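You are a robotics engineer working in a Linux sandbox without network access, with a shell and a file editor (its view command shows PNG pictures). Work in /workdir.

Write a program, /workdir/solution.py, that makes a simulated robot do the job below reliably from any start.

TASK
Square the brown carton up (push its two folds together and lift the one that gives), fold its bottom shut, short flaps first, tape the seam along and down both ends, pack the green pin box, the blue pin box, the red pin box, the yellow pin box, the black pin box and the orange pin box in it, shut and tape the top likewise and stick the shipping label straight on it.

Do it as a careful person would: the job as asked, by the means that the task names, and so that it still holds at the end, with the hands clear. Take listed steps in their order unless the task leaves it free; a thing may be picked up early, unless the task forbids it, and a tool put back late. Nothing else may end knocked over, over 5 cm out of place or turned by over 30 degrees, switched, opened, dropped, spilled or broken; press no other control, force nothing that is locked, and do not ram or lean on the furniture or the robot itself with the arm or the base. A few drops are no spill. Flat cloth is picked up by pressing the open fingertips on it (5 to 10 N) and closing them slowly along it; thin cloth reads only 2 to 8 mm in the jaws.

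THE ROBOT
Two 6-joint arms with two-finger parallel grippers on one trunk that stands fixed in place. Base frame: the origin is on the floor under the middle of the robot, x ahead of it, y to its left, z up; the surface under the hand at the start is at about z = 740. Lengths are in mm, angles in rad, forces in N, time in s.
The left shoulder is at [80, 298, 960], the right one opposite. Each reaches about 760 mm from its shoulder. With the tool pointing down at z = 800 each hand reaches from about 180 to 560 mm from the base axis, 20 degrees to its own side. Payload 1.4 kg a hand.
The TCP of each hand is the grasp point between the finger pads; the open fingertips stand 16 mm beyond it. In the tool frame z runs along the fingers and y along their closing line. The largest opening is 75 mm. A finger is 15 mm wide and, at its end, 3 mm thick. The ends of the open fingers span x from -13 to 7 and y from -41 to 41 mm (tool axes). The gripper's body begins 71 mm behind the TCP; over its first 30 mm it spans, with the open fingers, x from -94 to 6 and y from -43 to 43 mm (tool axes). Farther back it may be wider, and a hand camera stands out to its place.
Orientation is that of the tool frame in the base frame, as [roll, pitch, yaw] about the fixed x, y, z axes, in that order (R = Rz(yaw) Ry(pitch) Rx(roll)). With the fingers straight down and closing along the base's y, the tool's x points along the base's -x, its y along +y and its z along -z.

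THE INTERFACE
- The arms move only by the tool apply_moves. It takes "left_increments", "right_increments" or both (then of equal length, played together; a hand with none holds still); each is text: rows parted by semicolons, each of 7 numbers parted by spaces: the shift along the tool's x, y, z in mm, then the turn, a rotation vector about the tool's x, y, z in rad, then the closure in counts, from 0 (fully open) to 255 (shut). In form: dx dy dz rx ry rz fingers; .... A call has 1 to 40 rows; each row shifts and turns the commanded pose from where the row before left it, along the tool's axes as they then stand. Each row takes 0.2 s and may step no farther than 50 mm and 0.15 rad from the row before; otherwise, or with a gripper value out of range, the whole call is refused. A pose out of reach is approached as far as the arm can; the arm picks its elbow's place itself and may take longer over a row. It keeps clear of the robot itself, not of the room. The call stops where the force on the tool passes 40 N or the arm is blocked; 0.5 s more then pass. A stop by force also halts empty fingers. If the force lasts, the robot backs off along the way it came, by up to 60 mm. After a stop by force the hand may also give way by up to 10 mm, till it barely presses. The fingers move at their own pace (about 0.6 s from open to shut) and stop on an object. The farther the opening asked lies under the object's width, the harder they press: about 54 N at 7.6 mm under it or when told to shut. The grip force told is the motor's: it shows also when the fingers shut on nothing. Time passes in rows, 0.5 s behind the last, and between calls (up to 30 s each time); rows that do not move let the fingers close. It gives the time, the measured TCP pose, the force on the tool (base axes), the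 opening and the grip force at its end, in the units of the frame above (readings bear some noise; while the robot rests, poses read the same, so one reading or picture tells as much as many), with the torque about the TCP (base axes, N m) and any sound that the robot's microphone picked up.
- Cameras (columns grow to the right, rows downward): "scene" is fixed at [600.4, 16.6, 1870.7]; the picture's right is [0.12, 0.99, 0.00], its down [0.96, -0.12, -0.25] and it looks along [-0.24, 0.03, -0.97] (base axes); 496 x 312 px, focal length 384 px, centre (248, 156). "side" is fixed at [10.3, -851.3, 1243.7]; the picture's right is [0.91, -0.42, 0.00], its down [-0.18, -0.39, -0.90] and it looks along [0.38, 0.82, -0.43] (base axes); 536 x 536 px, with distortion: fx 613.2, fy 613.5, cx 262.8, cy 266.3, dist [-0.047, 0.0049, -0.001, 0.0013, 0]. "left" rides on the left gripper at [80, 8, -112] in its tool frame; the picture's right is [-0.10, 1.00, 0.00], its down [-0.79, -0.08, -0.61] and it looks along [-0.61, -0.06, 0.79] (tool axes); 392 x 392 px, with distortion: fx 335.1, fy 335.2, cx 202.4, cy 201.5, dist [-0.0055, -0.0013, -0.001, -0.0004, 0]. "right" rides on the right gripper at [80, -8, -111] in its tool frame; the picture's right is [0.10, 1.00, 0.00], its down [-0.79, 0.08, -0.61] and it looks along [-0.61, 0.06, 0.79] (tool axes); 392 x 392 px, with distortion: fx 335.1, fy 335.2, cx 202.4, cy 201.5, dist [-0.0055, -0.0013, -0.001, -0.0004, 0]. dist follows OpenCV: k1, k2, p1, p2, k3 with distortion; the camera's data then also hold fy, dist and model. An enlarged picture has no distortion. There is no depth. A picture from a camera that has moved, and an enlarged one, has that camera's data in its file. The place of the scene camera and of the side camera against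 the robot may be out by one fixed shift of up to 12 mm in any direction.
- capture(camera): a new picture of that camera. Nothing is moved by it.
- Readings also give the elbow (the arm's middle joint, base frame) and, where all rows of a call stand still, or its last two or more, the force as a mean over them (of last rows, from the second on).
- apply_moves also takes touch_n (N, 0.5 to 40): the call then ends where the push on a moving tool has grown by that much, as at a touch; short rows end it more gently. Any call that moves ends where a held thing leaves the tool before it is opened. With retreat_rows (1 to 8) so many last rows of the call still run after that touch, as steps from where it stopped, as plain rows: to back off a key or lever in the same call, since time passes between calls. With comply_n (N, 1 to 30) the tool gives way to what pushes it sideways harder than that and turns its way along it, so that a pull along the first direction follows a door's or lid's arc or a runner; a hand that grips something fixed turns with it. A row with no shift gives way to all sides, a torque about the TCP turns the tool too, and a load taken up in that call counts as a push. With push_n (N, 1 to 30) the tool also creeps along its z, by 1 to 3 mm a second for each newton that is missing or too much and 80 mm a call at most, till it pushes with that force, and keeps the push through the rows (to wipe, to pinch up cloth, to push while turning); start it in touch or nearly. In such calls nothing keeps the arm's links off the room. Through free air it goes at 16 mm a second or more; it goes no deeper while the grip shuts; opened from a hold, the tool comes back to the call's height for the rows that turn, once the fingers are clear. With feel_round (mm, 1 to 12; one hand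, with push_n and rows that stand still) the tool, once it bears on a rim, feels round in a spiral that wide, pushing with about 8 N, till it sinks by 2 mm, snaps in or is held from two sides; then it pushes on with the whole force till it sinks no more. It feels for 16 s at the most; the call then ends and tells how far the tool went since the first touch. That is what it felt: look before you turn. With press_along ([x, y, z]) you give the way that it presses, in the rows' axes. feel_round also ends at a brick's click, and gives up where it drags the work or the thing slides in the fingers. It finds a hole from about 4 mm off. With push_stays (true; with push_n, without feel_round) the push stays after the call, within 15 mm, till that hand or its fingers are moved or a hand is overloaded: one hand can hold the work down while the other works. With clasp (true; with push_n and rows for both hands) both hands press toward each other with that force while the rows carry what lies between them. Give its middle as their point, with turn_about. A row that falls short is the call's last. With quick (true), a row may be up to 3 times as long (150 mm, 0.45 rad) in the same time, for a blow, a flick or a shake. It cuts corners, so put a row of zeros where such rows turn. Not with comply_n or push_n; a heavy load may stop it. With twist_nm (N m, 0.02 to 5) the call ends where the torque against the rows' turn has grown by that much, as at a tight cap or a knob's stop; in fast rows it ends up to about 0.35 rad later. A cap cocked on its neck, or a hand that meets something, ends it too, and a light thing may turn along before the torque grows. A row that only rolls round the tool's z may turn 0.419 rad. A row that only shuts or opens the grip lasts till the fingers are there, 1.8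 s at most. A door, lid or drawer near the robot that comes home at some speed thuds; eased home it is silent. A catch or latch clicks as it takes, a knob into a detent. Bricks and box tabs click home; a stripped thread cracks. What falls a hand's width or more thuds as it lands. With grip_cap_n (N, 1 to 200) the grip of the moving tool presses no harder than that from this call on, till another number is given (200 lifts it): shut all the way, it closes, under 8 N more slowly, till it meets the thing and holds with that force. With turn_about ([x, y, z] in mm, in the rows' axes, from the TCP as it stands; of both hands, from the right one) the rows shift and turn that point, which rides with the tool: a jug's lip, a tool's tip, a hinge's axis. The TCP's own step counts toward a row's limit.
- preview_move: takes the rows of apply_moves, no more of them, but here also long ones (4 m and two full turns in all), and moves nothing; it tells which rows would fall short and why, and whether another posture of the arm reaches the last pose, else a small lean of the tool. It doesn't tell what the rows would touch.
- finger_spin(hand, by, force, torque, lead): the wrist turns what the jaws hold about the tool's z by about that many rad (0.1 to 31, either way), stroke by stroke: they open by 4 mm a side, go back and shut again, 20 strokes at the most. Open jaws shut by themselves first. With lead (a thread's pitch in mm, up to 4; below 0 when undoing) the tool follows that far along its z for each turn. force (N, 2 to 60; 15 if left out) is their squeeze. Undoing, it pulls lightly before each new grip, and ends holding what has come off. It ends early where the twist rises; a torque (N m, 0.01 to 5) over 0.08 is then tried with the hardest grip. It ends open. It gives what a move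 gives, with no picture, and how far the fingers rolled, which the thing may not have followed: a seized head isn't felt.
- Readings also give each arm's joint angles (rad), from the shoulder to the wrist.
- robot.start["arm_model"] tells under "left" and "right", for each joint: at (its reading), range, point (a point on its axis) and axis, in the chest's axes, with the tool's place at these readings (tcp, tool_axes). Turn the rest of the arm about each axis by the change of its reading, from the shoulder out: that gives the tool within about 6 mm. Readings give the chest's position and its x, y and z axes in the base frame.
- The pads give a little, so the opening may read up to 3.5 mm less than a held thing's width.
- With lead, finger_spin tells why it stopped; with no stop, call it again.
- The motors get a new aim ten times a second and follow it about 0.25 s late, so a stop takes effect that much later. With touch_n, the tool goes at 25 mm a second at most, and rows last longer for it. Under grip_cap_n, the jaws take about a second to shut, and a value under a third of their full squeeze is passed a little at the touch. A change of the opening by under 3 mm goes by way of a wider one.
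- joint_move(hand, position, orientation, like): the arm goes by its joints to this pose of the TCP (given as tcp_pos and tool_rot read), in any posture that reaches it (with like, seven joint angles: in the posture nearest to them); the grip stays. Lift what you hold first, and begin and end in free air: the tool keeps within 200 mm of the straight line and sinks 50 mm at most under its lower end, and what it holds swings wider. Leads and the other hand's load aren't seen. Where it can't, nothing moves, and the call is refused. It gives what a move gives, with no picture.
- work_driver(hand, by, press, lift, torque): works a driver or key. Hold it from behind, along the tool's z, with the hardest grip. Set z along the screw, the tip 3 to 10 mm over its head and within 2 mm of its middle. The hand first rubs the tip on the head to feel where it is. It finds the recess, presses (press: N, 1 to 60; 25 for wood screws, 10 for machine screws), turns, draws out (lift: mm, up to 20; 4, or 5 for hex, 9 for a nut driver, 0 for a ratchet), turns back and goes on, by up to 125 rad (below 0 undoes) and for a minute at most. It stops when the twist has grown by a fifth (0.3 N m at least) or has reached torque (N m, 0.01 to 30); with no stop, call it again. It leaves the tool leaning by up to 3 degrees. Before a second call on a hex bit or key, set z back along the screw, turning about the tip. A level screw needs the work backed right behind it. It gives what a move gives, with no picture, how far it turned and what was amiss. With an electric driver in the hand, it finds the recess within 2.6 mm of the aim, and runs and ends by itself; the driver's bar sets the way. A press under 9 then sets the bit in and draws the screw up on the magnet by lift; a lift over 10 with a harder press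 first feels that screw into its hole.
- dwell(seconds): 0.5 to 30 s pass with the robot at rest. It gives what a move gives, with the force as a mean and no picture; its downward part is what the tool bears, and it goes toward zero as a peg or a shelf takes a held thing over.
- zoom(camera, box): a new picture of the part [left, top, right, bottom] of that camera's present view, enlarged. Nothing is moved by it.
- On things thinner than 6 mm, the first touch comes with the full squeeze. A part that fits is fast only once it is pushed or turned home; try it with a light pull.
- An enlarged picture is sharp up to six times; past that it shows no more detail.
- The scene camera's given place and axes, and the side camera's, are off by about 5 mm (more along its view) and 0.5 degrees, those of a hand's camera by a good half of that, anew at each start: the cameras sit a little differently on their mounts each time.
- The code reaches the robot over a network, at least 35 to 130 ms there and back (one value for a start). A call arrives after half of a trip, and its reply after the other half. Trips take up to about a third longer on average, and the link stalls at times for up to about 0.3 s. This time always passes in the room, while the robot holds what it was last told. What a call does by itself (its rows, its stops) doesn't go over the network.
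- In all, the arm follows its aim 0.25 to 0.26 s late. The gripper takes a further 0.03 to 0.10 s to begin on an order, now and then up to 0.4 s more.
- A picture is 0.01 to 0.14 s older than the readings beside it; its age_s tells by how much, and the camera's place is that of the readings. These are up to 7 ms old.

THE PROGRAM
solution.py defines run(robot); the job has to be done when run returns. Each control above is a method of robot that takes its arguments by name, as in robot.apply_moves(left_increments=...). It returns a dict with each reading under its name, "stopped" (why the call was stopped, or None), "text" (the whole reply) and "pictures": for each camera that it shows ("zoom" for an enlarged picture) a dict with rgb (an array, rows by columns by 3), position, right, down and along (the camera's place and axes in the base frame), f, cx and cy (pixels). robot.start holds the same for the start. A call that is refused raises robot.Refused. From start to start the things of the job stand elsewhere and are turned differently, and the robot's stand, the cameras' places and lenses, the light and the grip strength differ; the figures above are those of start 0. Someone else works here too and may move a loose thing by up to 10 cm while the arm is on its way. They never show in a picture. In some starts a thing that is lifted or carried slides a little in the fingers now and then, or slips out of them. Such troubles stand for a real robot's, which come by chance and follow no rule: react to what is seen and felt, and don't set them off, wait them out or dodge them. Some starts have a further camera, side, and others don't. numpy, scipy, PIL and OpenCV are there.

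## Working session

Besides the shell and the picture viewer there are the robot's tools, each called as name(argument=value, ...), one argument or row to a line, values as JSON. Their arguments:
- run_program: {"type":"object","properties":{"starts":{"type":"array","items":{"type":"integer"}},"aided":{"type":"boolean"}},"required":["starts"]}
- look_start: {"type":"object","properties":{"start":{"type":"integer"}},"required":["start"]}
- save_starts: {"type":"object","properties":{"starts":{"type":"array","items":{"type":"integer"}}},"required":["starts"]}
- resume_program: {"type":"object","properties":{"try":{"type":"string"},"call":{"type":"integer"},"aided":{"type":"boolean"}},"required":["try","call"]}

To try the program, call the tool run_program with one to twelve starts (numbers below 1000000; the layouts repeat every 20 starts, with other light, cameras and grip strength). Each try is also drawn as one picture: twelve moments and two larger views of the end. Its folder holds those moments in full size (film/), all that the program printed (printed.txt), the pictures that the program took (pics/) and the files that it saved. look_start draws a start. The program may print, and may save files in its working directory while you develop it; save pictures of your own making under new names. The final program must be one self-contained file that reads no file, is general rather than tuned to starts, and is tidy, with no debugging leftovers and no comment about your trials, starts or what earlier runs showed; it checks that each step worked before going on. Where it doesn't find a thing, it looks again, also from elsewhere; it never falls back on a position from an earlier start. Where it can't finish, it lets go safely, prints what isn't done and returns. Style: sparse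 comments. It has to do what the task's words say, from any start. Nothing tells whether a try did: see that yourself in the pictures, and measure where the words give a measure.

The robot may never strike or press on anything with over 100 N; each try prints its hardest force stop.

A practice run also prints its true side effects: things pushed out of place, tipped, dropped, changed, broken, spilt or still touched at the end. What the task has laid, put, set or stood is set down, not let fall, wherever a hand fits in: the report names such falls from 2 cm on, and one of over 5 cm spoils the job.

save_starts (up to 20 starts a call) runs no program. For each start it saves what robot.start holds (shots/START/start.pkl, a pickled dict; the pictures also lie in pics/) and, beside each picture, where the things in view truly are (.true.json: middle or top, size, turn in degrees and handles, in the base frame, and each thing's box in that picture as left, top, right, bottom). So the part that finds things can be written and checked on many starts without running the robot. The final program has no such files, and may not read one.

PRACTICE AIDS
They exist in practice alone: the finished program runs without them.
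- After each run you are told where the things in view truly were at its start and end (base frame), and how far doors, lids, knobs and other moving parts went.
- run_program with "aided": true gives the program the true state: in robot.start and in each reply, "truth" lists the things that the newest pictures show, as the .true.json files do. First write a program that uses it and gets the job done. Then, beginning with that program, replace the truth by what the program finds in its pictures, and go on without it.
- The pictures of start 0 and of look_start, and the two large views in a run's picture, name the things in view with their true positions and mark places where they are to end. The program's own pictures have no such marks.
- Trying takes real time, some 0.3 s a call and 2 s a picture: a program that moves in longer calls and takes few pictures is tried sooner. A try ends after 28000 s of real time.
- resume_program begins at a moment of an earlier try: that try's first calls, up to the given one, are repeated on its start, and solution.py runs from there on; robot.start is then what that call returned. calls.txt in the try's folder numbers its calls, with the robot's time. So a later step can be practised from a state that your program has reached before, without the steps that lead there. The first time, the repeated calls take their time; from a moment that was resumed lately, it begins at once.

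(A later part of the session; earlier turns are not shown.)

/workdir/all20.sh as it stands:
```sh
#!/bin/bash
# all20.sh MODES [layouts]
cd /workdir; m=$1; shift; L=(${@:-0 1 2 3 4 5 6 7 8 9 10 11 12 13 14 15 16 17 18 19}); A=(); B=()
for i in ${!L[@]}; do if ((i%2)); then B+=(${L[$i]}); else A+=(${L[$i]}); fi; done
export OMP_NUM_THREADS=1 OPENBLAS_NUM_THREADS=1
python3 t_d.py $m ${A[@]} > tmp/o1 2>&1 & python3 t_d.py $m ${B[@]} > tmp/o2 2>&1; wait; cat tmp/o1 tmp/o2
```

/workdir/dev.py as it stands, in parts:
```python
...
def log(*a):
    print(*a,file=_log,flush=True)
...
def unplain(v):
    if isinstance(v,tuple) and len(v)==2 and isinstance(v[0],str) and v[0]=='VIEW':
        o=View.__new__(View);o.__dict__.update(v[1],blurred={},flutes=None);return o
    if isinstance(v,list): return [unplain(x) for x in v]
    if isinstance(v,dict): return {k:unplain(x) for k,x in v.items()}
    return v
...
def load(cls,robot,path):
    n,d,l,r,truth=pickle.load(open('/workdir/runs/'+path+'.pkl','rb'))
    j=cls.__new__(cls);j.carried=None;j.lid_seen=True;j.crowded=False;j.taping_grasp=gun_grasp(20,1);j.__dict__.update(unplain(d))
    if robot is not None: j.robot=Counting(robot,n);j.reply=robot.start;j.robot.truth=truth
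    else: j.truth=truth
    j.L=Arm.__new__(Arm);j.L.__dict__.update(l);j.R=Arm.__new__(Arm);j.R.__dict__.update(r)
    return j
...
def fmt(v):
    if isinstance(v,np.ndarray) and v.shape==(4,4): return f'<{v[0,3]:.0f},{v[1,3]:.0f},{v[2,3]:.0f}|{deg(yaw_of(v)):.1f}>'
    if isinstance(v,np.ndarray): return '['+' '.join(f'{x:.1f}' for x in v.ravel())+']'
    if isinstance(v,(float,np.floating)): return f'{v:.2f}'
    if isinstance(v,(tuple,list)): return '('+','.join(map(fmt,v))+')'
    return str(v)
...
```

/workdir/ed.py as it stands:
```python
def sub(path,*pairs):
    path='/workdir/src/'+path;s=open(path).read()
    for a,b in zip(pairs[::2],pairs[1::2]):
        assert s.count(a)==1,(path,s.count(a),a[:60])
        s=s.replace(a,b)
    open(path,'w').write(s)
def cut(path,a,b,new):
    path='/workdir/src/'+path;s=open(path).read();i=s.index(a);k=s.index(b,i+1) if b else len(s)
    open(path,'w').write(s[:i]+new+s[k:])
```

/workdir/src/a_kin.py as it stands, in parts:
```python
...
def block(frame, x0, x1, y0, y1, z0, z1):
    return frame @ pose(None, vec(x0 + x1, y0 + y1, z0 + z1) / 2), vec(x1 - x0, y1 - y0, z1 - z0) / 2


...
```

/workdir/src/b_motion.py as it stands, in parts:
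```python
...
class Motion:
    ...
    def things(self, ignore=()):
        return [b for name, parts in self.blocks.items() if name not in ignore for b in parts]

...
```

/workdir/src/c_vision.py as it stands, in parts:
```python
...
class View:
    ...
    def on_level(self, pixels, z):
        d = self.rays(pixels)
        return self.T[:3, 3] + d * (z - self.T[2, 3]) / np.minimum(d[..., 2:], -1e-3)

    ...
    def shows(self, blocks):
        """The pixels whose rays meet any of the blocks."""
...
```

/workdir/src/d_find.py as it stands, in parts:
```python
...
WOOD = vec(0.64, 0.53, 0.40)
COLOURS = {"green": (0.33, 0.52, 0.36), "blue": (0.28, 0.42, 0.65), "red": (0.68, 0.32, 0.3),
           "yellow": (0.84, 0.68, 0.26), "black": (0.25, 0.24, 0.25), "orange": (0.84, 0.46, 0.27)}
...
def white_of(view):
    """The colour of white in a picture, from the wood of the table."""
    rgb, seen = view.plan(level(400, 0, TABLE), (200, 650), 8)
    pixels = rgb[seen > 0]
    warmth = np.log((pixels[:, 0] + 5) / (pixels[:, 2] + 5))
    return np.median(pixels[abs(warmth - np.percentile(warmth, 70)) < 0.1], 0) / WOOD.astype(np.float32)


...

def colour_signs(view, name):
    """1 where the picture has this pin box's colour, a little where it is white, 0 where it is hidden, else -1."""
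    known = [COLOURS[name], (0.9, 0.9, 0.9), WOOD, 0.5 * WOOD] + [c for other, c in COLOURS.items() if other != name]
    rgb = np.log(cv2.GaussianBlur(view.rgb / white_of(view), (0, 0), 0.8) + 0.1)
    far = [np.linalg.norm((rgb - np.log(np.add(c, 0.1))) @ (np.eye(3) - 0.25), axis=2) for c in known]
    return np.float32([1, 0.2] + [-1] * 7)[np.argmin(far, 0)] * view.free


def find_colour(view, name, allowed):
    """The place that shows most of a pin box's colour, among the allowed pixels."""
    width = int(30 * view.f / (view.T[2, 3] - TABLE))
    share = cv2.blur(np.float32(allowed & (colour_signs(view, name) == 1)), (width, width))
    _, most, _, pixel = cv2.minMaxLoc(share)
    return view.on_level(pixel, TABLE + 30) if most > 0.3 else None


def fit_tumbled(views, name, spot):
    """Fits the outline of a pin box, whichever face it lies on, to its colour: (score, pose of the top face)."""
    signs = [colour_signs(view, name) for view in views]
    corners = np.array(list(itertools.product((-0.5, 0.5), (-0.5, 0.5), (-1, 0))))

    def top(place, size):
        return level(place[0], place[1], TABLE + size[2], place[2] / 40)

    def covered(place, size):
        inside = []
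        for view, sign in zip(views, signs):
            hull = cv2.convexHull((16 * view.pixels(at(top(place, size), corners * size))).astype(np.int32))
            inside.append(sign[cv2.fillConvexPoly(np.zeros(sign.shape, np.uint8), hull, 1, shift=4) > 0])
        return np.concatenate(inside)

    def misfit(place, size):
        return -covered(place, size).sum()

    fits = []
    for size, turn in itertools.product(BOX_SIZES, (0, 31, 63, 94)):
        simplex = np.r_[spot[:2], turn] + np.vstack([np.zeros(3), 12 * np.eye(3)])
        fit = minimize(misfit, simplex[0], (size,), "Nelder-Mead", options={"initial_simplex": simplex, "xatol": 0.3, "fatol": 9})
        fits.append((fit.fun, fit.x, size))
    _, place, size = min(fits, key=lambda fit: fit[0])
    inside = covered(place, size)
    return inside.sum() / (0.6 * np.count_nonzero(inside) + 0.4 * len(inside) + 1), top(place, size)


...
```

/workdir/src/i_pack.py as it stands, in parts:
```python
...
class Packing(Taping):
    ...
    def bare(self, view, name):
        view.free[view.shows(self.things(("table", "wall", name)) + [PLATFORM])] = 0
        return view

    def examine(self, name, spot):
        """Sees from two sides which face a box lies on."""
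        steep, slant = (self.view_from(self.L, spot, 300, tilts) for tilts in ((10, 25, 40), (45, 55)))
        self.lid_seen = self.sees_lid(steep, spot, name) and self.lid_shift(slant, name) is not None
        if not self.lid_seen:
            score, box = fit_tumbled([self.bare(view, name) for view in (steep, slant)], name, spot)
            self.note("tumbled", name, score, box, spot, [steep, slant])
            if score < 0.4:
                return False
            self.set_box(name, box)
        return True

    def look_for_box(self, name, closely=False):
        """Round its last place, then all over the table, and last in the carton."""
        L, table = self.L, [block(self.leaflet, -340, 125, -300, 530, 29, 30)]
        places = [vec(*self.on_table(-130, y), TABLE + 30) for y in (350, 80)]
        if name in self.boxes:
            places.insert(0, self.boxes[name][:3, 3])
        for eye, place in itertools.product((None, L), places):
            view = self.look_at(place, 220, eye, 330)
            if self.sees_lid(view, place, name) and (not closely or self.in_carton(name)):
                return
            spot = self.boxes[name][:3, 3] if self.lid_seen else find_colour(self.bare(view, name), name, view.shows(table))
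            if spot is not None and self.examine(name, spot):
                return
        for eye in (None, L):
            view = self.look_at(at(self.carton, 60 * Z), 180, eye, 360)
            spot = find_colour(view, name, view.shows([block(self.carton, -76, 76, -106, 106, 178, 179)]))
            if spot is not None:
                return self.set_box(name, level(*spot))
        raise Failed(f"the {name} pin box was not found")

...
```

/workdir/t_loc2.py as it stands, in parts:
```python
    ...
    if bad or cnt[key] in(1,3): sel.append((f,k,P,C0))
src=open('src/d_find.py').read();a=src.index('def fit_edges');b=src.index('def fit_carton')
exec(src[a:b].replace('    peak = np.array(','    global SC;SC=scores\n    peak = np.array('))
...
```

View /workdir/tmp/m.png

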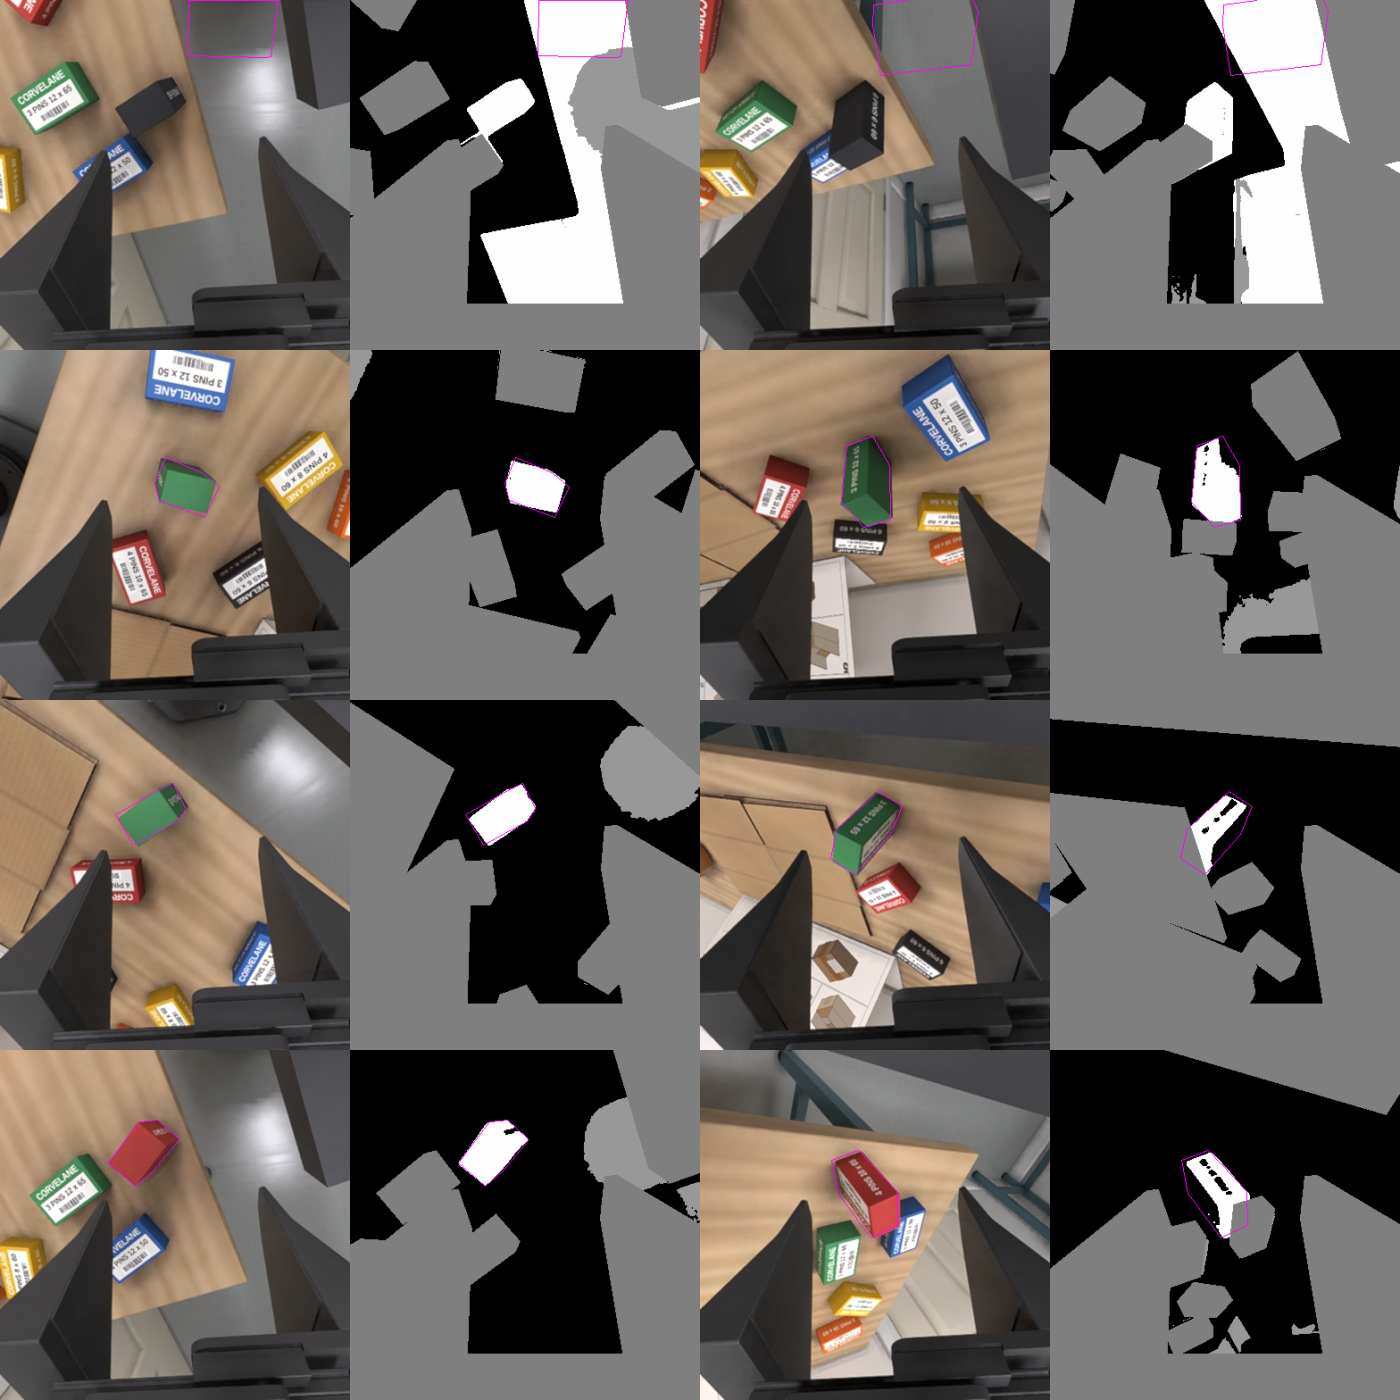

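```bash
cd /workdir; cat src/b_motion.py
```

```text
PLAY = rad([0.17, 0.06, 0.03, 0.03, 0.06, 0.08])
FLEX = vec(0.04, 0.04, 0.05, 0.055, 0.055, 0.03)
PLATFORM = (pose(None, [0, 0, 825]), vec(161, 428, 31))
MAST = (pose(None, [-22, 0, 1200]), vec(32, 32, 330))
TIP = vec(0, 0, 16)
PARK = vec(-0.9, -0.45, 1.85, 1.1, 1.57, 0)


class Failed(Exception):
    pass


def need(condition, trouble):
    if not condition:
        raise Failed(trouble)


def succeeds(step, *arguments):
    try:
        step(*arguments)
        return True
    except Failed:
        return False


class Arm:
    """One arm. Poses handed in and out are true ones; the motors' frame differs by the joint offsets."""

    def __init__(self, name, start):
        self.name, self.side = name, 1 if name == "right" else -1
        self.offset, self.bias, self.way = np.zeros((3, 6))
        self.shift = np.zeros(3)
        self.fingers, self.loads, self.held = 0, {}, None
        self.q = None
        self.take(start)
        self.cmd, self.last, self.lost, self.home = self.read.copy(), None, True, self.q
        self.nominal_mount = self.mount = inv(self.read) @ camera_pose(start["pictures"][name])

    def take(self, reply):
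        n = self.name
        self.read = pose(Rotation.from_euler("xyz", reply[n + "_tool_rot"]).as_matrix(), reply[n + "_tcp_pos"])
        q = np.array(reply[n + "_joint angles"])[[0, 1, 3, 4, 5, 6]]
        if self.q is not None:
            self.way = np.clip(self.way + (q - self.q) / 0.003, -1, 1)
        self.q = q
        self.force = np.array(reply.get(n + "_mean force", reply[n + "_force"]), float)
        self.gap, self.squeeze = reply[n + "_finger_gap"], reply[n + "_gripper_force"]

    def fk(self, q):
        return shifted(fk(self.side, q), self.shift)

    def ik(self, T):
        return ik(self.side, shifted(T, -self.shift))[0]

    @property
    def strain(self):
        return ik(self.side, self.cmd)[0] - self.q

    @property
    def links(self):
        """Joint angles beyond the gears' play and give, without the offsets."""
        return self.q - PLAY * self.way - FLEX * self.strain

    @property
    def now(self):
        return self.fk(self.links + self.offset)

    @property
    def aim(self):
        return self.last if self.last is not None else self.now

    def give(self, q):
        """How far the joints yield to the loads: each a force that the hand exerts, and its point in the tool."""
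        if not self.loads:
            return np.zeros(6)
        T, points, ways = chain(self.side, q)
        torque = sum((np.cross(at(T, p) - points, f) * ways).sum(1) for f, p in self.loads.values())
        return torque / STIFFNESS * (1 + FLEX)

    def motor(self, T):
        q = self.ik(T)
        q = q - self.offset + self.bias + self.give(q)
        return fk(self.side, np.clip(q, Q_LOW + 0.004, Q_HIGH - 0.004))

    def margin(self, T):
        q, m = ik(self.side, shifted(T, -self.shift))
        q = q - self.offset
        return min(m + 0.03, (q - Q_LOW).min(), (Q_HIGH - q).min())

    def push(self, force=None, point=TIP):
        """Sets the force that the next moves are to exert."""
        self.loads.pop("push", None)
        if force is not None:
            self.loads["push"] = np.asarray(force, float), point

    def where(self, frame, point=TIP):
        return at(inv(frame) @ self.now, point)

    def balls(self, q=None):
        q = self.q + self.offset if q is None else q
        return body(self.side, q, 75 * (1 - self.fingers / 255), self.held) + np.r_[self.shift, 0]

    def own_room(self, q):
        """How far the arm is, at these motor angles, from where the robot refuses to go nearer to itself."""
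        links, hull = body(self.side, q)[:15], placed(fk(self.side, q), HULL)
        return min(outside(np.vstack([links[4:], hull]), [PLATFORM]), between(hull, links[:5]) - 6)


def camera_pose(picture):
    R = np.array([picture["right"], picture["down"], picture["along"]], float).T
    return pose(Rotation.from_matrix(R).as_matrix(), picture["position"])


def counts(opening):
    return int(round(min(255, max(0, 255 * (1 - opening / 75)))))


class Motion:
    def __init__(self, robot):
        self.robot = robot
        self.L, self.R = Arm("left", robot.start), Arm("right", robot.start)
        self.reply, self.heard = robot.start, ""
        self.blocks = {"table": [block(pose(), 0, 1000, -1000, 1000, TABLE - 100, TABLE)],
                       "leaflet": [block(pose(ry(0.42), [560, 0, 850]), -25, 25, -330, 330, -200, 200)]}

    def took(self, reply):
        self.reply = reply
        self.L.take(reply)
        self.R.take(reply)
        self.heard += "".join(line for line in reply["text"].splitlines() if line.startswith("heard"))

    def other(self, arm):
        return self.L if arm is self.R else self.R

    def play(self, plans, **options):
        """Sends motor poses, a row each. Returns why it stopped, or None."""
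        total = len(next(iter(plans.values())))
        for first in range(0, total, 40):
            text = {}
            for arm, poses in plans.items():
                rows, last = [], arm.cmd
                for T in poses[first:first + 40]:
                    D = inv(last) @ T
                    rows.append(" ".join(f"{v:.5f}" for v in [*D[:3, 3], *rotvec(D[:3, :3])]) + f" {arm.fingers}")
                    last = T
                text[arm.name + "_increments"] = ";".join(rows)
            self.took(self.robot.apply_moves(**text, **options))
            stopped = self.reply["stopped"]
            for arm in (self.L, self.R):
                part = plans[arm][first:first + 40] if arm in plans else [arm.cmd]
                if stopped:
                    arm.cmd = arm.read if "measured one" in stopped else nearest_on([arm.cmd] + part, arm.read)
                    arm.last = arm.last if arm not in plans and not arm.loads else None
                else:
                    arm.cmd = part[-1]
                arm.lost |= bool(stopped) or arm.name + " hand out of reach" in self.reply["text"]
            if stopped:
                return stopped
        return None

    def move(self, paths, step=30.0, turn=0.1, rest=0, **options):
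        """Straight lines through true poses; the arms pass their waypoints together."""
        paths = {arm: [p] if isinstance(p, np.ndarray) else list(p) for arm, p in paths.items()}
        count = max(len(p) for p in paths.values())
        paths = {arm: [arm.aim] + p + p[-1:] * (count - len(p)) for arm, p in paths.items()}
        plans = {arm: [] for arm in paths}
        for k in range(count):
            gaps = np.array([gap_between(p[k], p[k + 1]) for p in paths.values()])
            n = max(1, math.ceil(max(gaps[:, 0].max() / step, gaps[:, 1].max() / turn) - 1e-6))
            for arm, p in paths.items():
                plans[arm] += [arm.motor(blend(p[k], p[k + 1], (i + 1) / n)) for i in range(n)]
        for arm, p in paths.items():
            plans[arm] = eased(arm, arm.motor(p[0]), plans[arm])
        stopped = self.play(refined({arm: p + p[-1:] * rest for arm, p in plans.items()}), **options)
        for arm, p in paths.items():
            arm.last = None if stopped else p[-1]
        need(not stopped or "touch_n" in options, stopped)
        return stopped

    def hold(self, *arms, rows=2, **options):
        return self.play({arm: [arm.cmd] * rows for arm in arms}, **options)

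    def grip(self, arms, opening, **options):
        arms = [arms] if isinstance(arms, Arm) else arms
        for arm in arms:
            arm.fingers = counts(opening)
        return self.hold(*arms, rows=1, **options)

    def settle(self, *arms, tolerance=1.8, tries=3):
        """Trims the joint commands until the readings match the aims; for free air."""
        for _ in range(tries):
            off = {arm: arm.aim for arm in arms
                   if max(np.divide(gap_between(arm.now, arm.aim), (1, 0.01))) > tolerance}
            if not off:
                return
            for arm, T in off.items():
                arm.bias = np.clip(arm.bias + 0.9 * (arm.ik(T) - arm.links - arm.offset), -0.2, 0.2)
            self.move(off)

    def room(self, arm, q, ignore=(), other=None):
        """Least distance of the arm, at these joint angles, from all that it could meet."""
        balls = arm.balls(q)
        gaps = [outside(balls[4:], self.things(ignore) + [MAST]), arm.own_room(q - arm.offset) - 5]
        if arm.held is not None:
            load = balls[-len(arm.held):]
            gaps += [outside(load, [PLATFORM]) + 10, between(load, np.vstack([balls[:5], [60, -300 * arm.side, 900, 50]]))]
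        if "arm" not in ignore:
            gaps.append(between(balls, self.other(arm).balls() if other is None else other) - 30)
        return min(gaps)

    def things(self, ignore=()):
        return [b for name, parts in self.blocks.items() if name not in ignore for b in parts]

    def ease(self, arm, poses, ignore=("arm",), floor=-math.inf):
        """1 where all poses are well within reach and clear, below 0 where one isn't; gives up under floor."""
        ease = min(1.0, min(arm.margin(T) for T in poses) / 0.3)
        for T in poses:
            if ease <= floor:
                break
            ease = min(ease, self.room(arm, arm.ik(T), ignore) / 20)
        return ease

    def route(self, arm, goal, ignore=()):
        """Joint waypoints to the goal that keep clear of everything."""
        first = arm.ik(arm.aim)
        ends = [min(18, self.room(arm, q, ignore) - 3) for q in (first, goal)]

        def shortfall(qs):
            worst = 0
            for a, b in zip(qs, qs[1:]):
                for q in np.linspace(a, b, 2 + int(abs(b - a).max() / 0.09))[1:]:
                    wanted = min(18, *(e + 40 * abs(q - end).max() for e, end in zip(ends, (first, goal))))
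                    worst = max(worst, wanted - self.room(arm, q, ignore))
                    if worst > least:
                        return worst
            return worst

        def raised(q, by):
            return np.clip(q + by * vec(0, -0.9, 0.25, 0.4, 0, 0), Q_LOW + 0.05, Q_HIGH - 0.05)

        rng = np.random.default_rng(0)
        middle = (first + goal) / 2
        options = [[], [raised(middle, 0.3)], [raised(first, 0.3), raised(goal, 0.3)], [raised(middle, 0.6)],
                   [raised(first, 0.6), raised(goal, 0.6)], [raised(first, 0.3), PARK, raised(goal, 0.3)]]
        options += [[np.clip(raised(middle, 0.4) + rng.normal(0, 0.2 + k / 150, 6), Q_LOW + 0.1, Q_HIGH - 0.1)]
                    for k in range(60)]
        best, least = None, math.inf
        for via in options:
            if all(abs(ik(arm.side, fk(arm.side, q))[0] - q).max() < 1e-3 for q in via):
                lack = shortfall([first] + via + [goal])
                if lack < least:
                    best, least = via, lack
                if lack <= 0:
                    break
        return [first] + best + [goal]

    def travel(self, goals, rate=0.12, ignore=()):
        """Goes by the joints, through free air, to poses or joint angles."""
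        goals = {arm: T if T.ndim == 2 else arm.fk(T) for arm, T in goals.items()}
        plans = {}
        for arm, T in goals.items():
            self.resume(arm)
            qs = self.route(arm, arm.ik(T), ignore + (("arm",) if len(goals) > 1 else ()))
            path = [q for a, b in zip(qs, qs[1:]) for q in np.linspace(a, b, 2 + int(abs(b - a).max() / rate))[1:]]
            if arm.held is None:
                arm.bias = np.zeros(6)
            plans[arm] = eased(arm, arm.motor(arm.aim), [arm.motor(arm.fk(q)) for q in path])
        count = max(len(p) for p in plans.values())
        stopped = self.play(refined({arm: p + p[-1:] * (count - len(p)) for arm, p in plans.items()}))
        for arm, T in goals.items():
            arm.last = None if stopped else T
        need(not stopped, stopped)

    def resume(self, arm):
        """After a stop the commanded pose is known only roughly; this sets it anew."""
        if arm.lost:
            T = arm.motor(arm.now)
            try:
                self.took(self.robot.joint_move(hand=arm.name, position=list(T[:3, 3]),
                                                orientation=list(Rotation.from_matrix(T[:3, :3]).as_euler("xyz"))))
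                arm.cmd, arm.last, arm.lost = T, None, False
            except self.robot.Refused:
                pass

    def park(self, *arms):
        away = {arm: PARK for arm in arms if arm.last is None or abs(arm.ik(arm.last) - PARK).max() > 0.01}
        if away:
            self.travel(away)

    def rise(self, arm, height):
        """Straight up, or as nearly so as the arm reaches."""
        arm.last, now = None, arm.now
        inward = unit((vec(60, -300 * arm.side, 0) - now[:3, 3]) * [1, 1, 0])
        for share, back in itertools.product((1, 0.5), (0, 0.25, 0.5)):
            T = shifted(now, share * height * (Z + back * inward))
            if arm.margin(T) > min(0.12, arm.margin(now)):
                succeeds(self.move, {arm: T}) or succeeds(self.move, {arm: T})
                return

    def withdraw(self, *arms):
        """After a mishap: eases off, opens any grip, rises and parks."""
        for arm in arms:
            arm.loads, arm.held, arm.bias, arm.last = {}, None, np.zeros(6), None
            if arm.squeeze > 5 and arm.fingers > 225:
                self.grip(arm, min(75, arm.gap + 14))
        for arm in arms:
            if abs(arm.q + arm.offset - PARK).max() > 0.3:
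                self.rise(arm, np.clip(TABLE + 215 - arm.now[2, 3], 50, 150))
            succeeds(self.park, arm) or succeeds(self.park, arm)

    def persist(self, step, tries=3):
        """Tries a step anew, from a fresh look, where it fails."""
        for attempt in range(tries):
            try:
                return step(attempt)
            except Failed as trouble:
                self.note("failed", str(trouble)[:90])
                if attempt == tries - 1:
                    raise
                self.withdraw(self.R, self.L)

    def note(self, *a):
        pass

    def holds(self, arm, width, tolerance=4.0):
        return abs(arm.gap - width) < tolerance


def best_of(options, worth):
    """The best option and its worth; worth gets the best so far, to give up early."""
    best, most = None, -math.inf
    for option in options:
        value = worth(option, most)
        if value > most:
            best, most = option, value
    return best, most


def eased(arm, first, poses, rows=5):
    """Spreads a change of trim or load over the first rows."""
    jump = ik(arm.side, arm.cmd)[0] - ik(arm.side, first)[0]
    rows = min(rows, len(poses))
    return [fk(arm.side, ik(arm.side, T)[0] + jump * (1 - (i + 1) / rows)) if i + 1 < rows else T
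            for i, T in enumerate(poses)]


def refined(plans):
    """Splits rows that are too long for the robot."""
    out = {arm: [] for arm in plans}
    last = {arm: arm.cmd for arm in plans}
    for k in range(len(next(iter(plans.values())))):
        gaps = np.array([gap_between(last[arm], p[k]) for arm, p in plans.items()])
        n = max(1, math.ceil(max(gaps[:, 0].max() / 48, gaps[:, 1].max() / 0.145)))
        for arm, p in plans.items():
            out[arm] += [blend(last[arm], p[k], (i + 1) / n) for i in range(n)]
            last[arm] = p[k]
    return out


def nearest_on(poses, T):
    """The pose on a polyline of poses that is nearest to T."""
    best, least = poses[0], math.inf
    for A, B in zip(poses, poses[1:]):
        d = np.r_[B[:3, 3] - A[:3, 3], 100 * rotvec(B[:3, :3] @ A[:3, :3].T)]
        e = np.r_[T[:3, 3] - A[:3, 3], 100 * rotvec(T[:3, :3] @ A[:3, :3].T)]
        s = min(1.0, max(0.0, d @ e / (d @ d + 1e-9)))
        miss = np.linalg.norm(e - s * d)
        if miss < least:
            best, least = blend(A, B, s), miss
    return best
```

```bash
cd /workdir; grep -n -A8 "def inside_table" src/*.py; cat ed.py; cat stub_all.py; cat build.py
```

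```text
src/f_gun.py:25:    def inside_table(self, points):
src/f_gun.py-26-        x, y, _ = at(inv(self.leaflet), points).T
src/f_gun.py-27-        return min(x.min() + 335, y.min() + 575, 510 - y.max())
src/f_gun.py-28-
src/f_gun.py-29-    def from_boxes(self, balls):
src/f_gun.py-30-        return outside(balls, [b for name in COLOURS for b in self.blocks.get(name, [])] + [MAST])
src/f_gun.py-31-
src/f_gun.py-32-    def squaring_spot(self, slack=0.0):
src/f_gun.py-33-        """Where the flat carton should lie, with room for the hands at its folds."""
def sub(path,*pairs):
    path='/workdir/src/'+path;s=open(path).read()
    for a,b in zip(pairs[::2],pairs[1::2]):
        assert s.count(a)==1,(path,s.count(a),a[:60])
        s=s.replace(a,b)
    open(path,'w').write(s)
def cut(path,a,b,new):
    path='/workdir/src/'+path;s=open(path).read();i=s.index(a);k=s.index(b,i+1) if b else len(s)
    open(path,'w').write(s[:i]+new+s[k:])
exec(open('/workdir/dev.py').read())
ALL=['calibrate','park_gun','clear_work_spot','square','stand_inverted','fold_bottom_shorts','seal_bottom','stand_upright','pack','seal_top','ready_label','stick_label','return_gun']
def run(robot):
    stages(robot,Labelling,ALL,pics=('ended','wiped'),truths=('carried','near90','gripped','put','far80'),quiet=('way',),cks=('shut',))
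import ast,glob,re,sys
s=''.join(open(f).read() for f in sorted(glob.glob('/workdir/src/*.py')))
lines=s.split('\n');drop=set()
for n in ast.walk(ast.parse(s)):
    if isinstance(n,ast.Expr) and isinstance(n.value,ast.Call) and getattr(n.value.func,'attr','')=='note': drop|=set(range(n.lineno-1,n.end_lineno))
    if isinstance(n,ast.FunctionDef) and n.name=='note': drop|=set(range(n.lineno-1,n.end_lineno+1))
s='\n'.join(l for i,l in enumerate(lines) if i not in drop)
s=re.sub(r'except Failed as trouble:(\n\s+if attempt ==)',r'except Failed:\1',s)
ast.parse(s);open(sys.argv[1] if len(sys.argv)>1 else '/workdir/solution.py','w').write(s);print(len(s.split('\n')),'lines')
```

```bash
cd /workdir; cat > tmp/e.py <<'EOF'
from ed import *
cut('d_find.py','def colour_signs','def fit_tumbled','''def colour_signs(view, name):
    """1 where the picture has this pin box's colour, a little in the gaps of that, 0 where it is hidden, else -1."""
    known = [COLOURS[name], (0.9, 0.9, 0.9), (0.5, 0.5, 0.5), WOOD, 0.5 * WOOD] + [c for k, c in COLOURS.items() if k != name]
    rgb = np.log(cv2.GaussianBlur(view.rgb / white_of(view), (0, 0), 0.8) + 0.1)
    far = [np.linalg.norm((rgb - np.log(np.add(c, 0.1))) @ (np.eye(3) - 0.25), axis=2) for c in known]
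    own, width = (np.argmin(far, 0) == 0) * view.free, int(28 * view.f / (view.T[2, 3] - TABLE)) | 1
    closed = cv2.morphologyEx(own, cv2.MORPH_CLOSE, cv2.getStructuringElement(cv2.MORPH_ELLIPSE, (width, width)))
    return np.float32([-1, 0.3, 1])[own + closed] * view.free


def find_colour(view, name):
    """The place that shows most of a pin box's colour."""
    width = int(30 * view.f / (view.T[2, 3] - TABLE))
    _, most, _, pixel = cv2.minMaxLoc(cv2.blur(np.float32(colour_signs(view, name) == 1), (width, width)))
    return view.on_level(pixel, TABLE + 30) if most > 0.3 else None


''')
sub('i_pack.py','''        view.free[view.shows(self.things(("table", "wall", name)) + [PLATFORM])] = 0
''','''        """Leaves of a view only the open table and this box."""
        view.free &= view.shows([block(self.leaflet, -332, 125, -300, 508, -1, 0)])
        view.free &= ~view.shows(self.things(("table", "wall", name)) + [PLATFORM])
''','''        L, table = self.L, [block(self.leaflet, -340, 125, -300, 530, 29, 30)]
        places =''','''        places =''','itertools.product((None, L), places)','itertools.product((None, self.L), places)',
'find_colour(self.bare(view, name), name, view.shows(table))','find_colour(self.bare(view, name), name)',
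'for eye in (None, L):','for eye in (None, self.L):',
'''            spot = find_colour(view, name, view.shows([block(self.carton, -76, 76, -106, 106, 178, 179)]))
''','''            view.free &= view.shows([block(self.carton, -76, 76, -106, 106, 178, 179)])
            spot = find_colour(view, name)
''','if score < 0.4:','if score < 0.25:')
EOF
python3 tmp/e.py
cat > tmp/tum2.py <<'EOF'
exec(open('/workdir/dev.py').read())
import glob
for k in (0,1,3,8):
    cks=sorted(glob.glob(f'runs/060_start{k}/ck_*.pkl'))
    j=load(Labelling,None,cks[0][5:-4])
    fs=sorted(glob.glob(f'runs/060_start{k}/t_*.pkl'),key=lambda f:int(f.split('_')[-1][:-4]))
    for f in (fs if k==0 else fs[:3]):
        views,name,spot,T=pickle.load(open(f,'rb'));views=unplain(views)
        for v in views: v.free &= v.shows([block(j.leaflet, -332, 125, -300, 508, -1, 0)])
        t0=time.time();score,box=fit_tumbled(views,name,spot)
        t=min([t for t in T if t['name']=='pin box'],key=lambda t:np.linalg.norm(np.subtract(t['centre'][:2],spot[:2])))
        print(f,name,fmt(spot),fmt(score),fmt(box),t['centre'],t['tilt'],t['yaw'],round(time.time()-t0,1),[ (c[0],fmt(fit_tumbled(views,c,spot)[0])) for c in COLOURS if c!=name])
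EOF
python3 tmp/tum2.py
```

```text
runs/060_start0/t_82.pkl green [401.9 365.9 770.0] 0.73 <383,374,784|153.5> [387.0, 375.0, 762.0] 90 153.0 0.8 [('b', '0.00'), ('r', '0.00'), ('y', '0.00'), ('b', '0.12'), ('o', '0.00')]
runs/060_start0/t_102.pkl green [382.8 389.3 770.0] 0.71 <391,372,815|93.5> [393.0, 374.0, 777.0] 90 52.0 0.7 [('b', '0.00'), ('r', '0.00'), ('y', '0.00'), ('b', '0.00'), ('o', '0.00')]
runs/060_start0/t_120.pkl green [268.4 272.3 770.0] 0.50 <289,258,815|66.7> [291.0, 262.0, 777.0] 90 -1.0 0.9 [('b', '0.00'), ('r', '0.00'), ('y', '0.00'), ('b', '0.00'), ('o', '0.00')]
runs/060_start0/t_169.pkl red [255.9 380.1 770.0] 0.59 <282,365,815|117.7> [287.0, 366.0, 777.0] 90 -146.0 1.1 [('g', '0.00'), ('b', '0.00'), ('y', '0.00'), ('b', '0.00'), ('o', '0.00')]
runs/060_start0/t_219.pkl black [259.5 410.9 770.0] 0.72 <283,405,815|106.8> [285.0, 406.0, 777.0] 90 -82.0 0.8 [('g', '0.00'), ('b', '0.00'), ('r', '0.00'), ('y', '0.00'), ('o', '0.00')]
runs/060_start0/t_236.pkl black [260.7 421.0 770.0] 0.75 <284,414,815|96.9> [287.0, 416.0, 777.0] 90 -84.0 1.1 [('g', '0.00'), ('b', '0.00'), ('r', '0.00'), ('y', '0.00'), ('o', '0.00')]
runs/060_start0/t_252.pkl black [261.2 426.0 770.0] 0.76 <284,415,815|93.8> [287.0, 417.0, 777.0] 90 -86.0 1.0 [('g', '0.00'), ('b', '0.00'), ('r', '0.00'), ('y', '0.00'), ('o', '0.00')]
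runs/060_start1/t_83.pkl blue [510.0 394.1 770.0] 0.18 <501,374,784|50.4> [499.0, 370.0, 762.0] 90 51.0 0.9 [('g', '0.00'), ('r', '0.00'), ('y', '0.00'), ('b', '0.00'), ('o', '0.00')]
runs/060_start1/t_89.pkl blue [509.8 394.5 770.0] 0.17 <500,373,784|-130.9> [499.0, 370.0, 762.0] 90 51.0 0.8 [('g', '0.00'), ('r', '0.00'), ('y', '0.00'), ('b', '0.00'), ('o', '0.00')]
runs/060_start1/t_95.pkl blue [511.5 395.2 770.0] 0.19 <500,374,784|49.8> [499.0, 370.0, 762.0] 90 51.0 1.0 [('g', '0.00'), ('r', '0.00'), ('y', '0.00'), ('b', '0.00'), ('o', '0.00')]
runs/060_start3/t_84.pkl yellow [373.5 462.9 770.0] 0.54 <396,474,784|27.6> [402.0, 471.0, 762.0] 90 -152.0 1.0 [('g', '0.00'), ('b', '0.00'), ('r', '0.00'), ('b', '0.34'), ('o', '0.00')]
runs/060_start3/t_106.pkl yellow [388.3 426.5 770.0] 0.37 <393,402,784|-82.1> [397.0, 398.0, 762.0] 90 -84.0 1.1 [('g', '0.00'), ('b', '0.00'), ('r', '0.00'), ('b', '0.19'), ('o', '0.00')]
runs/060_start3/t_112.pkl yellow [388.4 427.5 770.0] 0.36 <394,402,784|95.7> [397.0, 398.0, 762.0] 90 -84.0 1.1 [('g', '0.00'), ('b', '0.00'), ('r', '0.00'), ('b', '0.21'), ('o', '0.00')]
runs/060_start8/t_100.pkl red [412.2 358.5 770.0] 0.68 <390,354,784|8.2> [393.0, 349.0, 762.0] 90 11.0 1.0 [('g', '0.00'), ('b', '0.00'), ('y', '0.00'), ('b', '0.14'), ('o', '0.00')]
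runs/060_start8/t_121.pkl red [393.3 381.0 770.0] 0.62 <394,358,784|90.3> [396.0, 353.0, 762.0] 90 90.0 0.9 [('g', '0.00'), ('b', '0.00'), ('y', '0.00'), ('b', '0.15'), ('o', '0.00')]
runs/060_start8/t_127.pkl red [392.6 380.5 770.0] 0.62 <393,358,784|90.2> [396.0, 353.0, 762.0] 90 90.0 0.7 [('g', '0.00'), ('b', '0.00'), ('y', '0.03'), ('b', '0.15'), ('o', '0.00')]
```

```bash
cd /workdir; cat > tmp/e.py <<'EOF'
from ed import *
sub('d_find.py','''    inside = covered(place, size)
    return inside.sum() / (0.6 * np.count_nonzero(inside) + 0.4 * len(inside) + 1), top(place, size)
''','''    return np.mean(covered(place, size) == 1), top(place, size)
''','to its colour: (score, pose of the top face)','to its colour: (share filled, pose of the top face)')
sub('i_pack.py','if score < 0.25:','if score < 0.35:')
EOF
python3 tmp/e.py; python3 tmp/tum2.py | cut -c1-190; ./all20.sh qbuptl
```

```text
runs/060_start0/t_82.pkl green [401.9 365.9 770.0] 0.81 <383,374,784|153.5> [387.0, 375.0, 762.0] 90 153.0 1.0 [('b', '0.00'), ('r', '0.00'), ('y', '0.00'), ('b', '0.05'), ('o', '0.00')]
runs/060_start0/t_102.pkl green [382.8 389.3 770.0] 0.83 <391,372,815|93.5> [393.0, 374.0, 777.0] 90 52.0 1.0 [('b', '0.00'), ('r', '0.00'), ('y', '0.00'), ('b', '0.00'), ('o', '0.00')]
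runs/060_start0/t_120.pkl green [268.4 272.3 770.0] 0.65 <289,258,815|66.7> [291.0, 262.0, 777.0] 90 -1.0 1.0 [('b', '0.00'), ('r', '0.00'), ('y', '0.00'), ('b', '0.00'), ('o', '0.00')]
runs/060_start0/t_169.pkl red [255.9 380.1 770.0] 0.69 <282,365,815|117.7> [287.0, 366.0, 777.0] 90 -146.0 1.4 [('g', '0.00'), ('b', '0.00'), ('y', '0.00'), ('b', '0.00'), ('o', '0.00')]
runs/060_start0/t_219.pkl black [259.5 410.9 770.0] 0.71 <283,405,815|106.8> [285.0, 406.0, 777.0] 90 -82.0 1.3 [('g', '0.00'), ('b', '0.00'), ('r', '0.00'), ('y', '0.00'), ('o', '0.00')]
runs/060_start0/t_236.pkl black [260.7 421.0 770.0] 0.73 <284,414,815|96.9> [287.0, 416.0, 777.0] 90 -84.0 1.0 [('g', '0.00'), ('b', '0.00'), ('r', '0.00'), ('y', '0.00'), ('o', '0.00')]
runs/060_start0/t_252.pkl black [261.2 426.0 770.0] 0.75 <284,415,815|93.8> [287.0, 417.0, 777.0] 90 -86.0 1.1 [('g', '0.00'), ('b', '0.00'), ('r', '0.00'), ('y', '0.00'), ('o', '0.00')]
runs/060_start1/t_83.pkl blue [510.0 394.1 770.0] 0.54 <501,374,784|50.4> [499.0, 370.0, 762.0] 90 51.0 0.9 [('g', '0.00'), ('r', '0.00'), ('y', '0.00'), ('b', 'nan'), ('o', '0.00')]
runs/060_start1/t_89.pkl blue [509.8 394.5 770.0] 0.54 <500,373,784|-130.9> [499.0, 370.0, 762.0] 90 51.0 1.1 [('g', '0.00'), ('r', '0.00'), ('y', '0.00'), ('b', 'nan'), ('o', '0.00')]
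runs/060_start1/t_95.pkl blue [511.5 395.2 770.0] 0.55 <500,374,784|49.8> [499.0, 370.0, 762.0] 90 51.0 1.1 [('g', '0.00'), ('r', '0.00'), ('y', '0.00'), ('b', 'nan'), ('o', '0.00')]
runs/060_start3/t_84.pkl yellow [373.5 462.9 770.0] 0.70 <396,474,784|27.6> [402.0, 471.0, 762.0] 90 -152.0 0.9 [('g', '0.00'), ('b', '0.00'), ('r', '0.00'), ('b', '0.22'), ('o', '0.00')]
runs/060_start3/t_106.pkl yellow [388.3 426.5 770.0] 0.59 <393,402,784|-82.1> [397.0, 398.0, 762.0] 90 -84.0 0.7 [('g', '0.00'), ('b', '0.00'), ('r', '0.00'), ('b', '0.20'), ('o', '0.00')]
runs/060_start3/t_112.pkl yellow [388.4 427.5 770.0] 0.59 <394,402,784|95.7> [397.0, 398.0, 762.0] 90 -84.0 1.0 [('g', '0.00'), ('b', '0.00'), ('r', '0.00'), ('b', '0.22'), ('o', '0.00')]
runs/060_start8/t_100.pkl red [412.2 358.5 770.0] 0.71 <390,354,784|8.2> [393.0, 349.0, 762.0] 90 11.0 1.0 [('g', '0.00'), ('b', '0.00'), ('y', '0.00'), ('b', '0.06'), ('o', '0.00')]
runs/060_start8/t_121.pkl red [393.3 381.0 770.0] 0.64 <394,358,784|90.3> [396.0, 353.0, 762.0] 90 90.0 0.6 [('g', '0.00'), ('b', '0.00'), ('y', '0.00'), ('b', '0.07'), ('o', '0.00')]
runs/060_start8/t_127.pkl red [392.6 380.5 770.0] 0.64 <393,358,784|90.2> [396.0, 353.0, 762.0] 90 90.0 0.7 [('g', '0.00'), ('b', '0.00'), ('y', '0.02'), ('b', '0.07'), ('o', '0.00')]
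0 [588.7  40.3] <380,-110,740|39.0>
   seal_bottom 166s cpu4 arms=32@end_strip:115/21,32 r:gun=-6@grip_gun:125
   seal_top 181s cpu4 arms=-15@shut_top:589/24,27 l:table=2@tape:130
   stick_label 66s cpu1 r:label=-4@take_label:47
2 [475. -18.] <341,-157,740|29.9>
   move_gun 38s cpu1 r:gun=-5@slide_gun:135 r:label=3@lay_gun:156
   seal_bottom 165s cpu5 arms=21@end_strip:103/21,32 r:label=-5@lay_gun:156 r:gun=2@let_go_gun:165
   seal_top 183s cpu4 arms=-8@shut_top:589/24,27 r:label=-5@lay_gun:156 r:gun=2@let_go_gun:165
   stick_label 69s cpu1 r:label=-4@take_label:47
4 [471.  -64.9] <337,-160,740|29.0>
   square 66s cpu3 l:red=-5@open_flat:173
   seal_bottom 166s cpu4 arms=30@end_strip:100/5,28
   stand_upright 81s cpu6 l:green=3@carry:271
   pack 257s cpu6 l:own=1@take_box:121
   seal_top 185s cpu4 arms=-8@shut_top:589/24,27
   stick_label 69s cpu1 r:label=-4@take_label:47
6 [ 487.4 -137.2] <353,-146,740|32.6>
   square 74s cpu3 l:green=2@open_flat:173
   seal_bottom 162s cpu4 arms=32@end_strip:103/5,28 r:gun=-0@let_go_gun:165
   stand_upright 81s cpu5 l:blue=3@carry:271
   seal_top 177s cpu3 arms=-8@shut_top:589/24,27 r:gun=-0@grip_gun:123
   stick_label 68s cpu1 r:label=-7@take_label:47
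8 [595.   32.8] <380,-110,740|39.0>
   square 65s cpu2 l:green=-3@open_flat:173
   seal_bottom 165s cpu3 arms=32@end_strip:115/21,32 r:gun=-6@grip_gun:125
   seal_top 181s cpu4 arms=-8@shut_top:589/24,27 l:table=2@tape:130 r:gun=-6@grip_gun:125
   stick_label 70s cpu1 r:label=-4@take_label:47
10 [487.  -98.2] <353,-147,740|32.5>
   seal_bottom 166s cpu3 arms=32@end_strip:100/5,28 r:gun=-0@let_go_gun:165
   seal_top 180s cpu3 arms=-8@shut_top:589/24,27 r:gun=-0@grip_gun:123
   stick_label 69s cpu1 r:label=-7@take_label:47
12 [540.4  82.7] <380,-110,740|39.0>
   seal_bottom 166s cpu4 arms=32@end_strip:115/21,32 mr=0.05@lay_gun:155/j4 r:gun=-6@grip_gun:125
   seal_top 177s cpu4 arms=-15@shut_top:589/24,27
   stick_label 66s cpu1 r:label=-4@take_label:47
14 [490.  -37.1] <356,-144,740|33.2>
   square 66s cpu2 l:red=-0@open_flat:173
   seal_bottom 164s cpu3 arms=33@end_strip:100/5,28
   seal_top 178s cpu3 arms=-15@shut_top:589/24,27
   stick_label 67s cpu2 r:label=-4@take_label:47
16 [580.    4.4] <380,-110,740|39.0>
   move_gun 24s cpu1 r:feeder=-3@take_gun:150
   square 65s cpu4 ml=-0.04@break_in:219/far l:red=2@open_flat:173
   seal_bottom 168s cpu6 arms=32@end_strip:115/21,32 r:gun=-6@grip_gun:125
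   seal_top 183s cpu4 arms=-15@shut_top:589/24,27 l:table=2@tape:130 r:gun=-6@let_go_gun:165
   stick_label 69s cpu1 r:label=-7@take_label:47
18 [591.2 -87.9] <380,-110,740|39.0>
   seal_bottom 165s cpu4 arms=32@end_strip:115/21,32 r:gun=-6@grip_gun:125
   seal_top 180s cpu3 arms=-15@shut_top:589/24,27 l:table=2@tape:130 r:gun=-6@let_go_gun:165
   stick_label 69s cpu1 r:label=-7@take_label:47
1 [583.    5.1] <380,-110,740|39.0>
   seal_bottom 164s cpu4 arms=32@end_strip:115/21,32 r:gun=-6@grip_gun:125
   seal_top 180s cpu3 arms=-15@shut_top:589/24,27
   stick_label 67s cpu1 r:label=-7@take_label:47
3 [545.2  28.6] <380,-110,740|39.0>
   square 66s cpu3 l:orange=-2@open_flat:173
   seal_bottom 165s cpu3 arms=32@end_strip:115/21,32 r:gun=-6@grip_gun:125
   seal_top 175s cpu3 arms=-15@shut_top:589/24,27
   stick_label 68s cpu1 r:label=-4@take_label:47
5 [544.4  31.5] <380,-110,740|39.0>
   square 66s cpu2 l:orange=2@open_flat:173
   seal_bottom 165s cpu3 arms=32@end_strip:115/21,32 r:gun=-6@grip_gun:125
   seal_top 175s cpu2 arms=-15@shut_top:589/24,27 r:gun=-6@let_go_gun:165
   stick_label 68s cpu1 r:label=-4@take_label:47
7 [535.  -88.7] <380,-110,740|39.0>
   seal_bottom 164s cpu4 arms=32@end_strip:115/21,32 r:gun=-6@grip_gun:125
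   seal_top 177s cpu5 arms=-15@shut_top:589/24,27
   stick_label 67s cpu1 r:label=-7@take_label:47
9 [471.6  79.2] <338,-160,740|29.1>
   move_gun 42s cpu1 r:gun=-5@slide_gun:135
   seal_bottom 163s cpu4 arms=21@end_strip:103/21,32 r:gun=3@let_go_gun:165
   stand_upright 78s cpu5 ml=0.00@carry:271/j4
   seal_top 179s cpu5 arms=-8@shut_top:589/24,27 r:gun=3@let_go_gun:165
   stick_label 68s cpu1 mr=0.00@lay_label:89/j4 r:label=-3@take_label:47 r:carton=3@lay_label:88
11 [580.  -43.5] <380,-110,740|39.0>
   move_gun 22s cpu0 r:wall=-14@take_gun:150
   square 66s cpu2 l:red=-4@open_flat:173
   seal_bottom 165s cpu3 arms=32@end_strip:115/21,32 r:gun=-6@grip_gun:125
   seal_top 180s cpu4 arms=-15@shut_top:589/24,27 l:table=2@tape:130 r:gun=-6@let_go_gun:165
   stick_label 68s cpu1 r:label=-4@take_label:47
   return_gun 22s cpu0 r:wall=-14@lay_gun:158
13 [520.   82.2] <380,-110,740|39.0>
   seal_bottom 163s cpu5 r:gun=-6@grip_gun:125
   stand_upright 79s cpu7 mr=0.06@carry:279/j4
   seal_top 177s cpu5 arms=-15@shut_top:589/24,27 r:gun=-6@let_go_gun:165
   stick_label 69s cpu1 r:label=-4@take_label:47
15 [ 491.4 -119.7] <357,-142,740|33.6>
   seal_bottom 168s cpu3 arms=32@end_strip:103/5,28
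   seal_top 182s cpu4 arms=-15@shut_top:589/24,27
   stick_label 69s cpu1 r:label=-7@take_label:47
17 [651.6 -32.2] <422,-80,740|47.0>
   square 65s cpu3 l:red=3@open_flat:173
   stand_inverted 30s cpu1 mr=0.05@tip_up:389/j4
   seal_top 178s cpu4 arms=-15@shut_top:589/24,27 r:gun=-6@let_go_gun:165
   stick_label 67s cpu1 r:label=-4@take_label:47
19 [580.   65.9] <380,-110,740|39.0>
   square 65s cpu3 l:green=-5@open_flat:173
   seal_bottom 165s cpu3 arms=32@end_strip:115/21,32 r:gun=-6@grip_gun:125
   seal_top 180s cpu4 arms=-15@shut_top:589/24,27 l:table=2@tape:130 r:gun=-6@let_go_gun:165
   stick_label 67s cpu1 r:label=-4@take_label:47
numpy/_core/fromnumeric.py:3860: RuntimeWarning: Mean of empty slice.
  return _methods._mean(a, axis=axis, dtype=dtype,
numpy/_core/_methods.py:144: RuntimeWarning: invalid value encountered in scalar divide
  ret = ret.dtype.type(ret / rcount)
```

```bash
cd /workdir; cat > tmp/e.py <<'EOF'
from ed import *
sub('d_find.py','''    return np.mean(covered(place, size) == 1), top(place, size)
''','''    inside = covered(place, size)
    return (inside == 1).sum() / (len(inside) + 1), top(place, size)
''')
EOF
python3 tmp/e.py; cp -r src bak/src_0705; python3 build.py; python3 -m pyflakes solution.py 2>&1 | head -20
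```

```text
2538 lines
python3.13: No module named pyflakes
```

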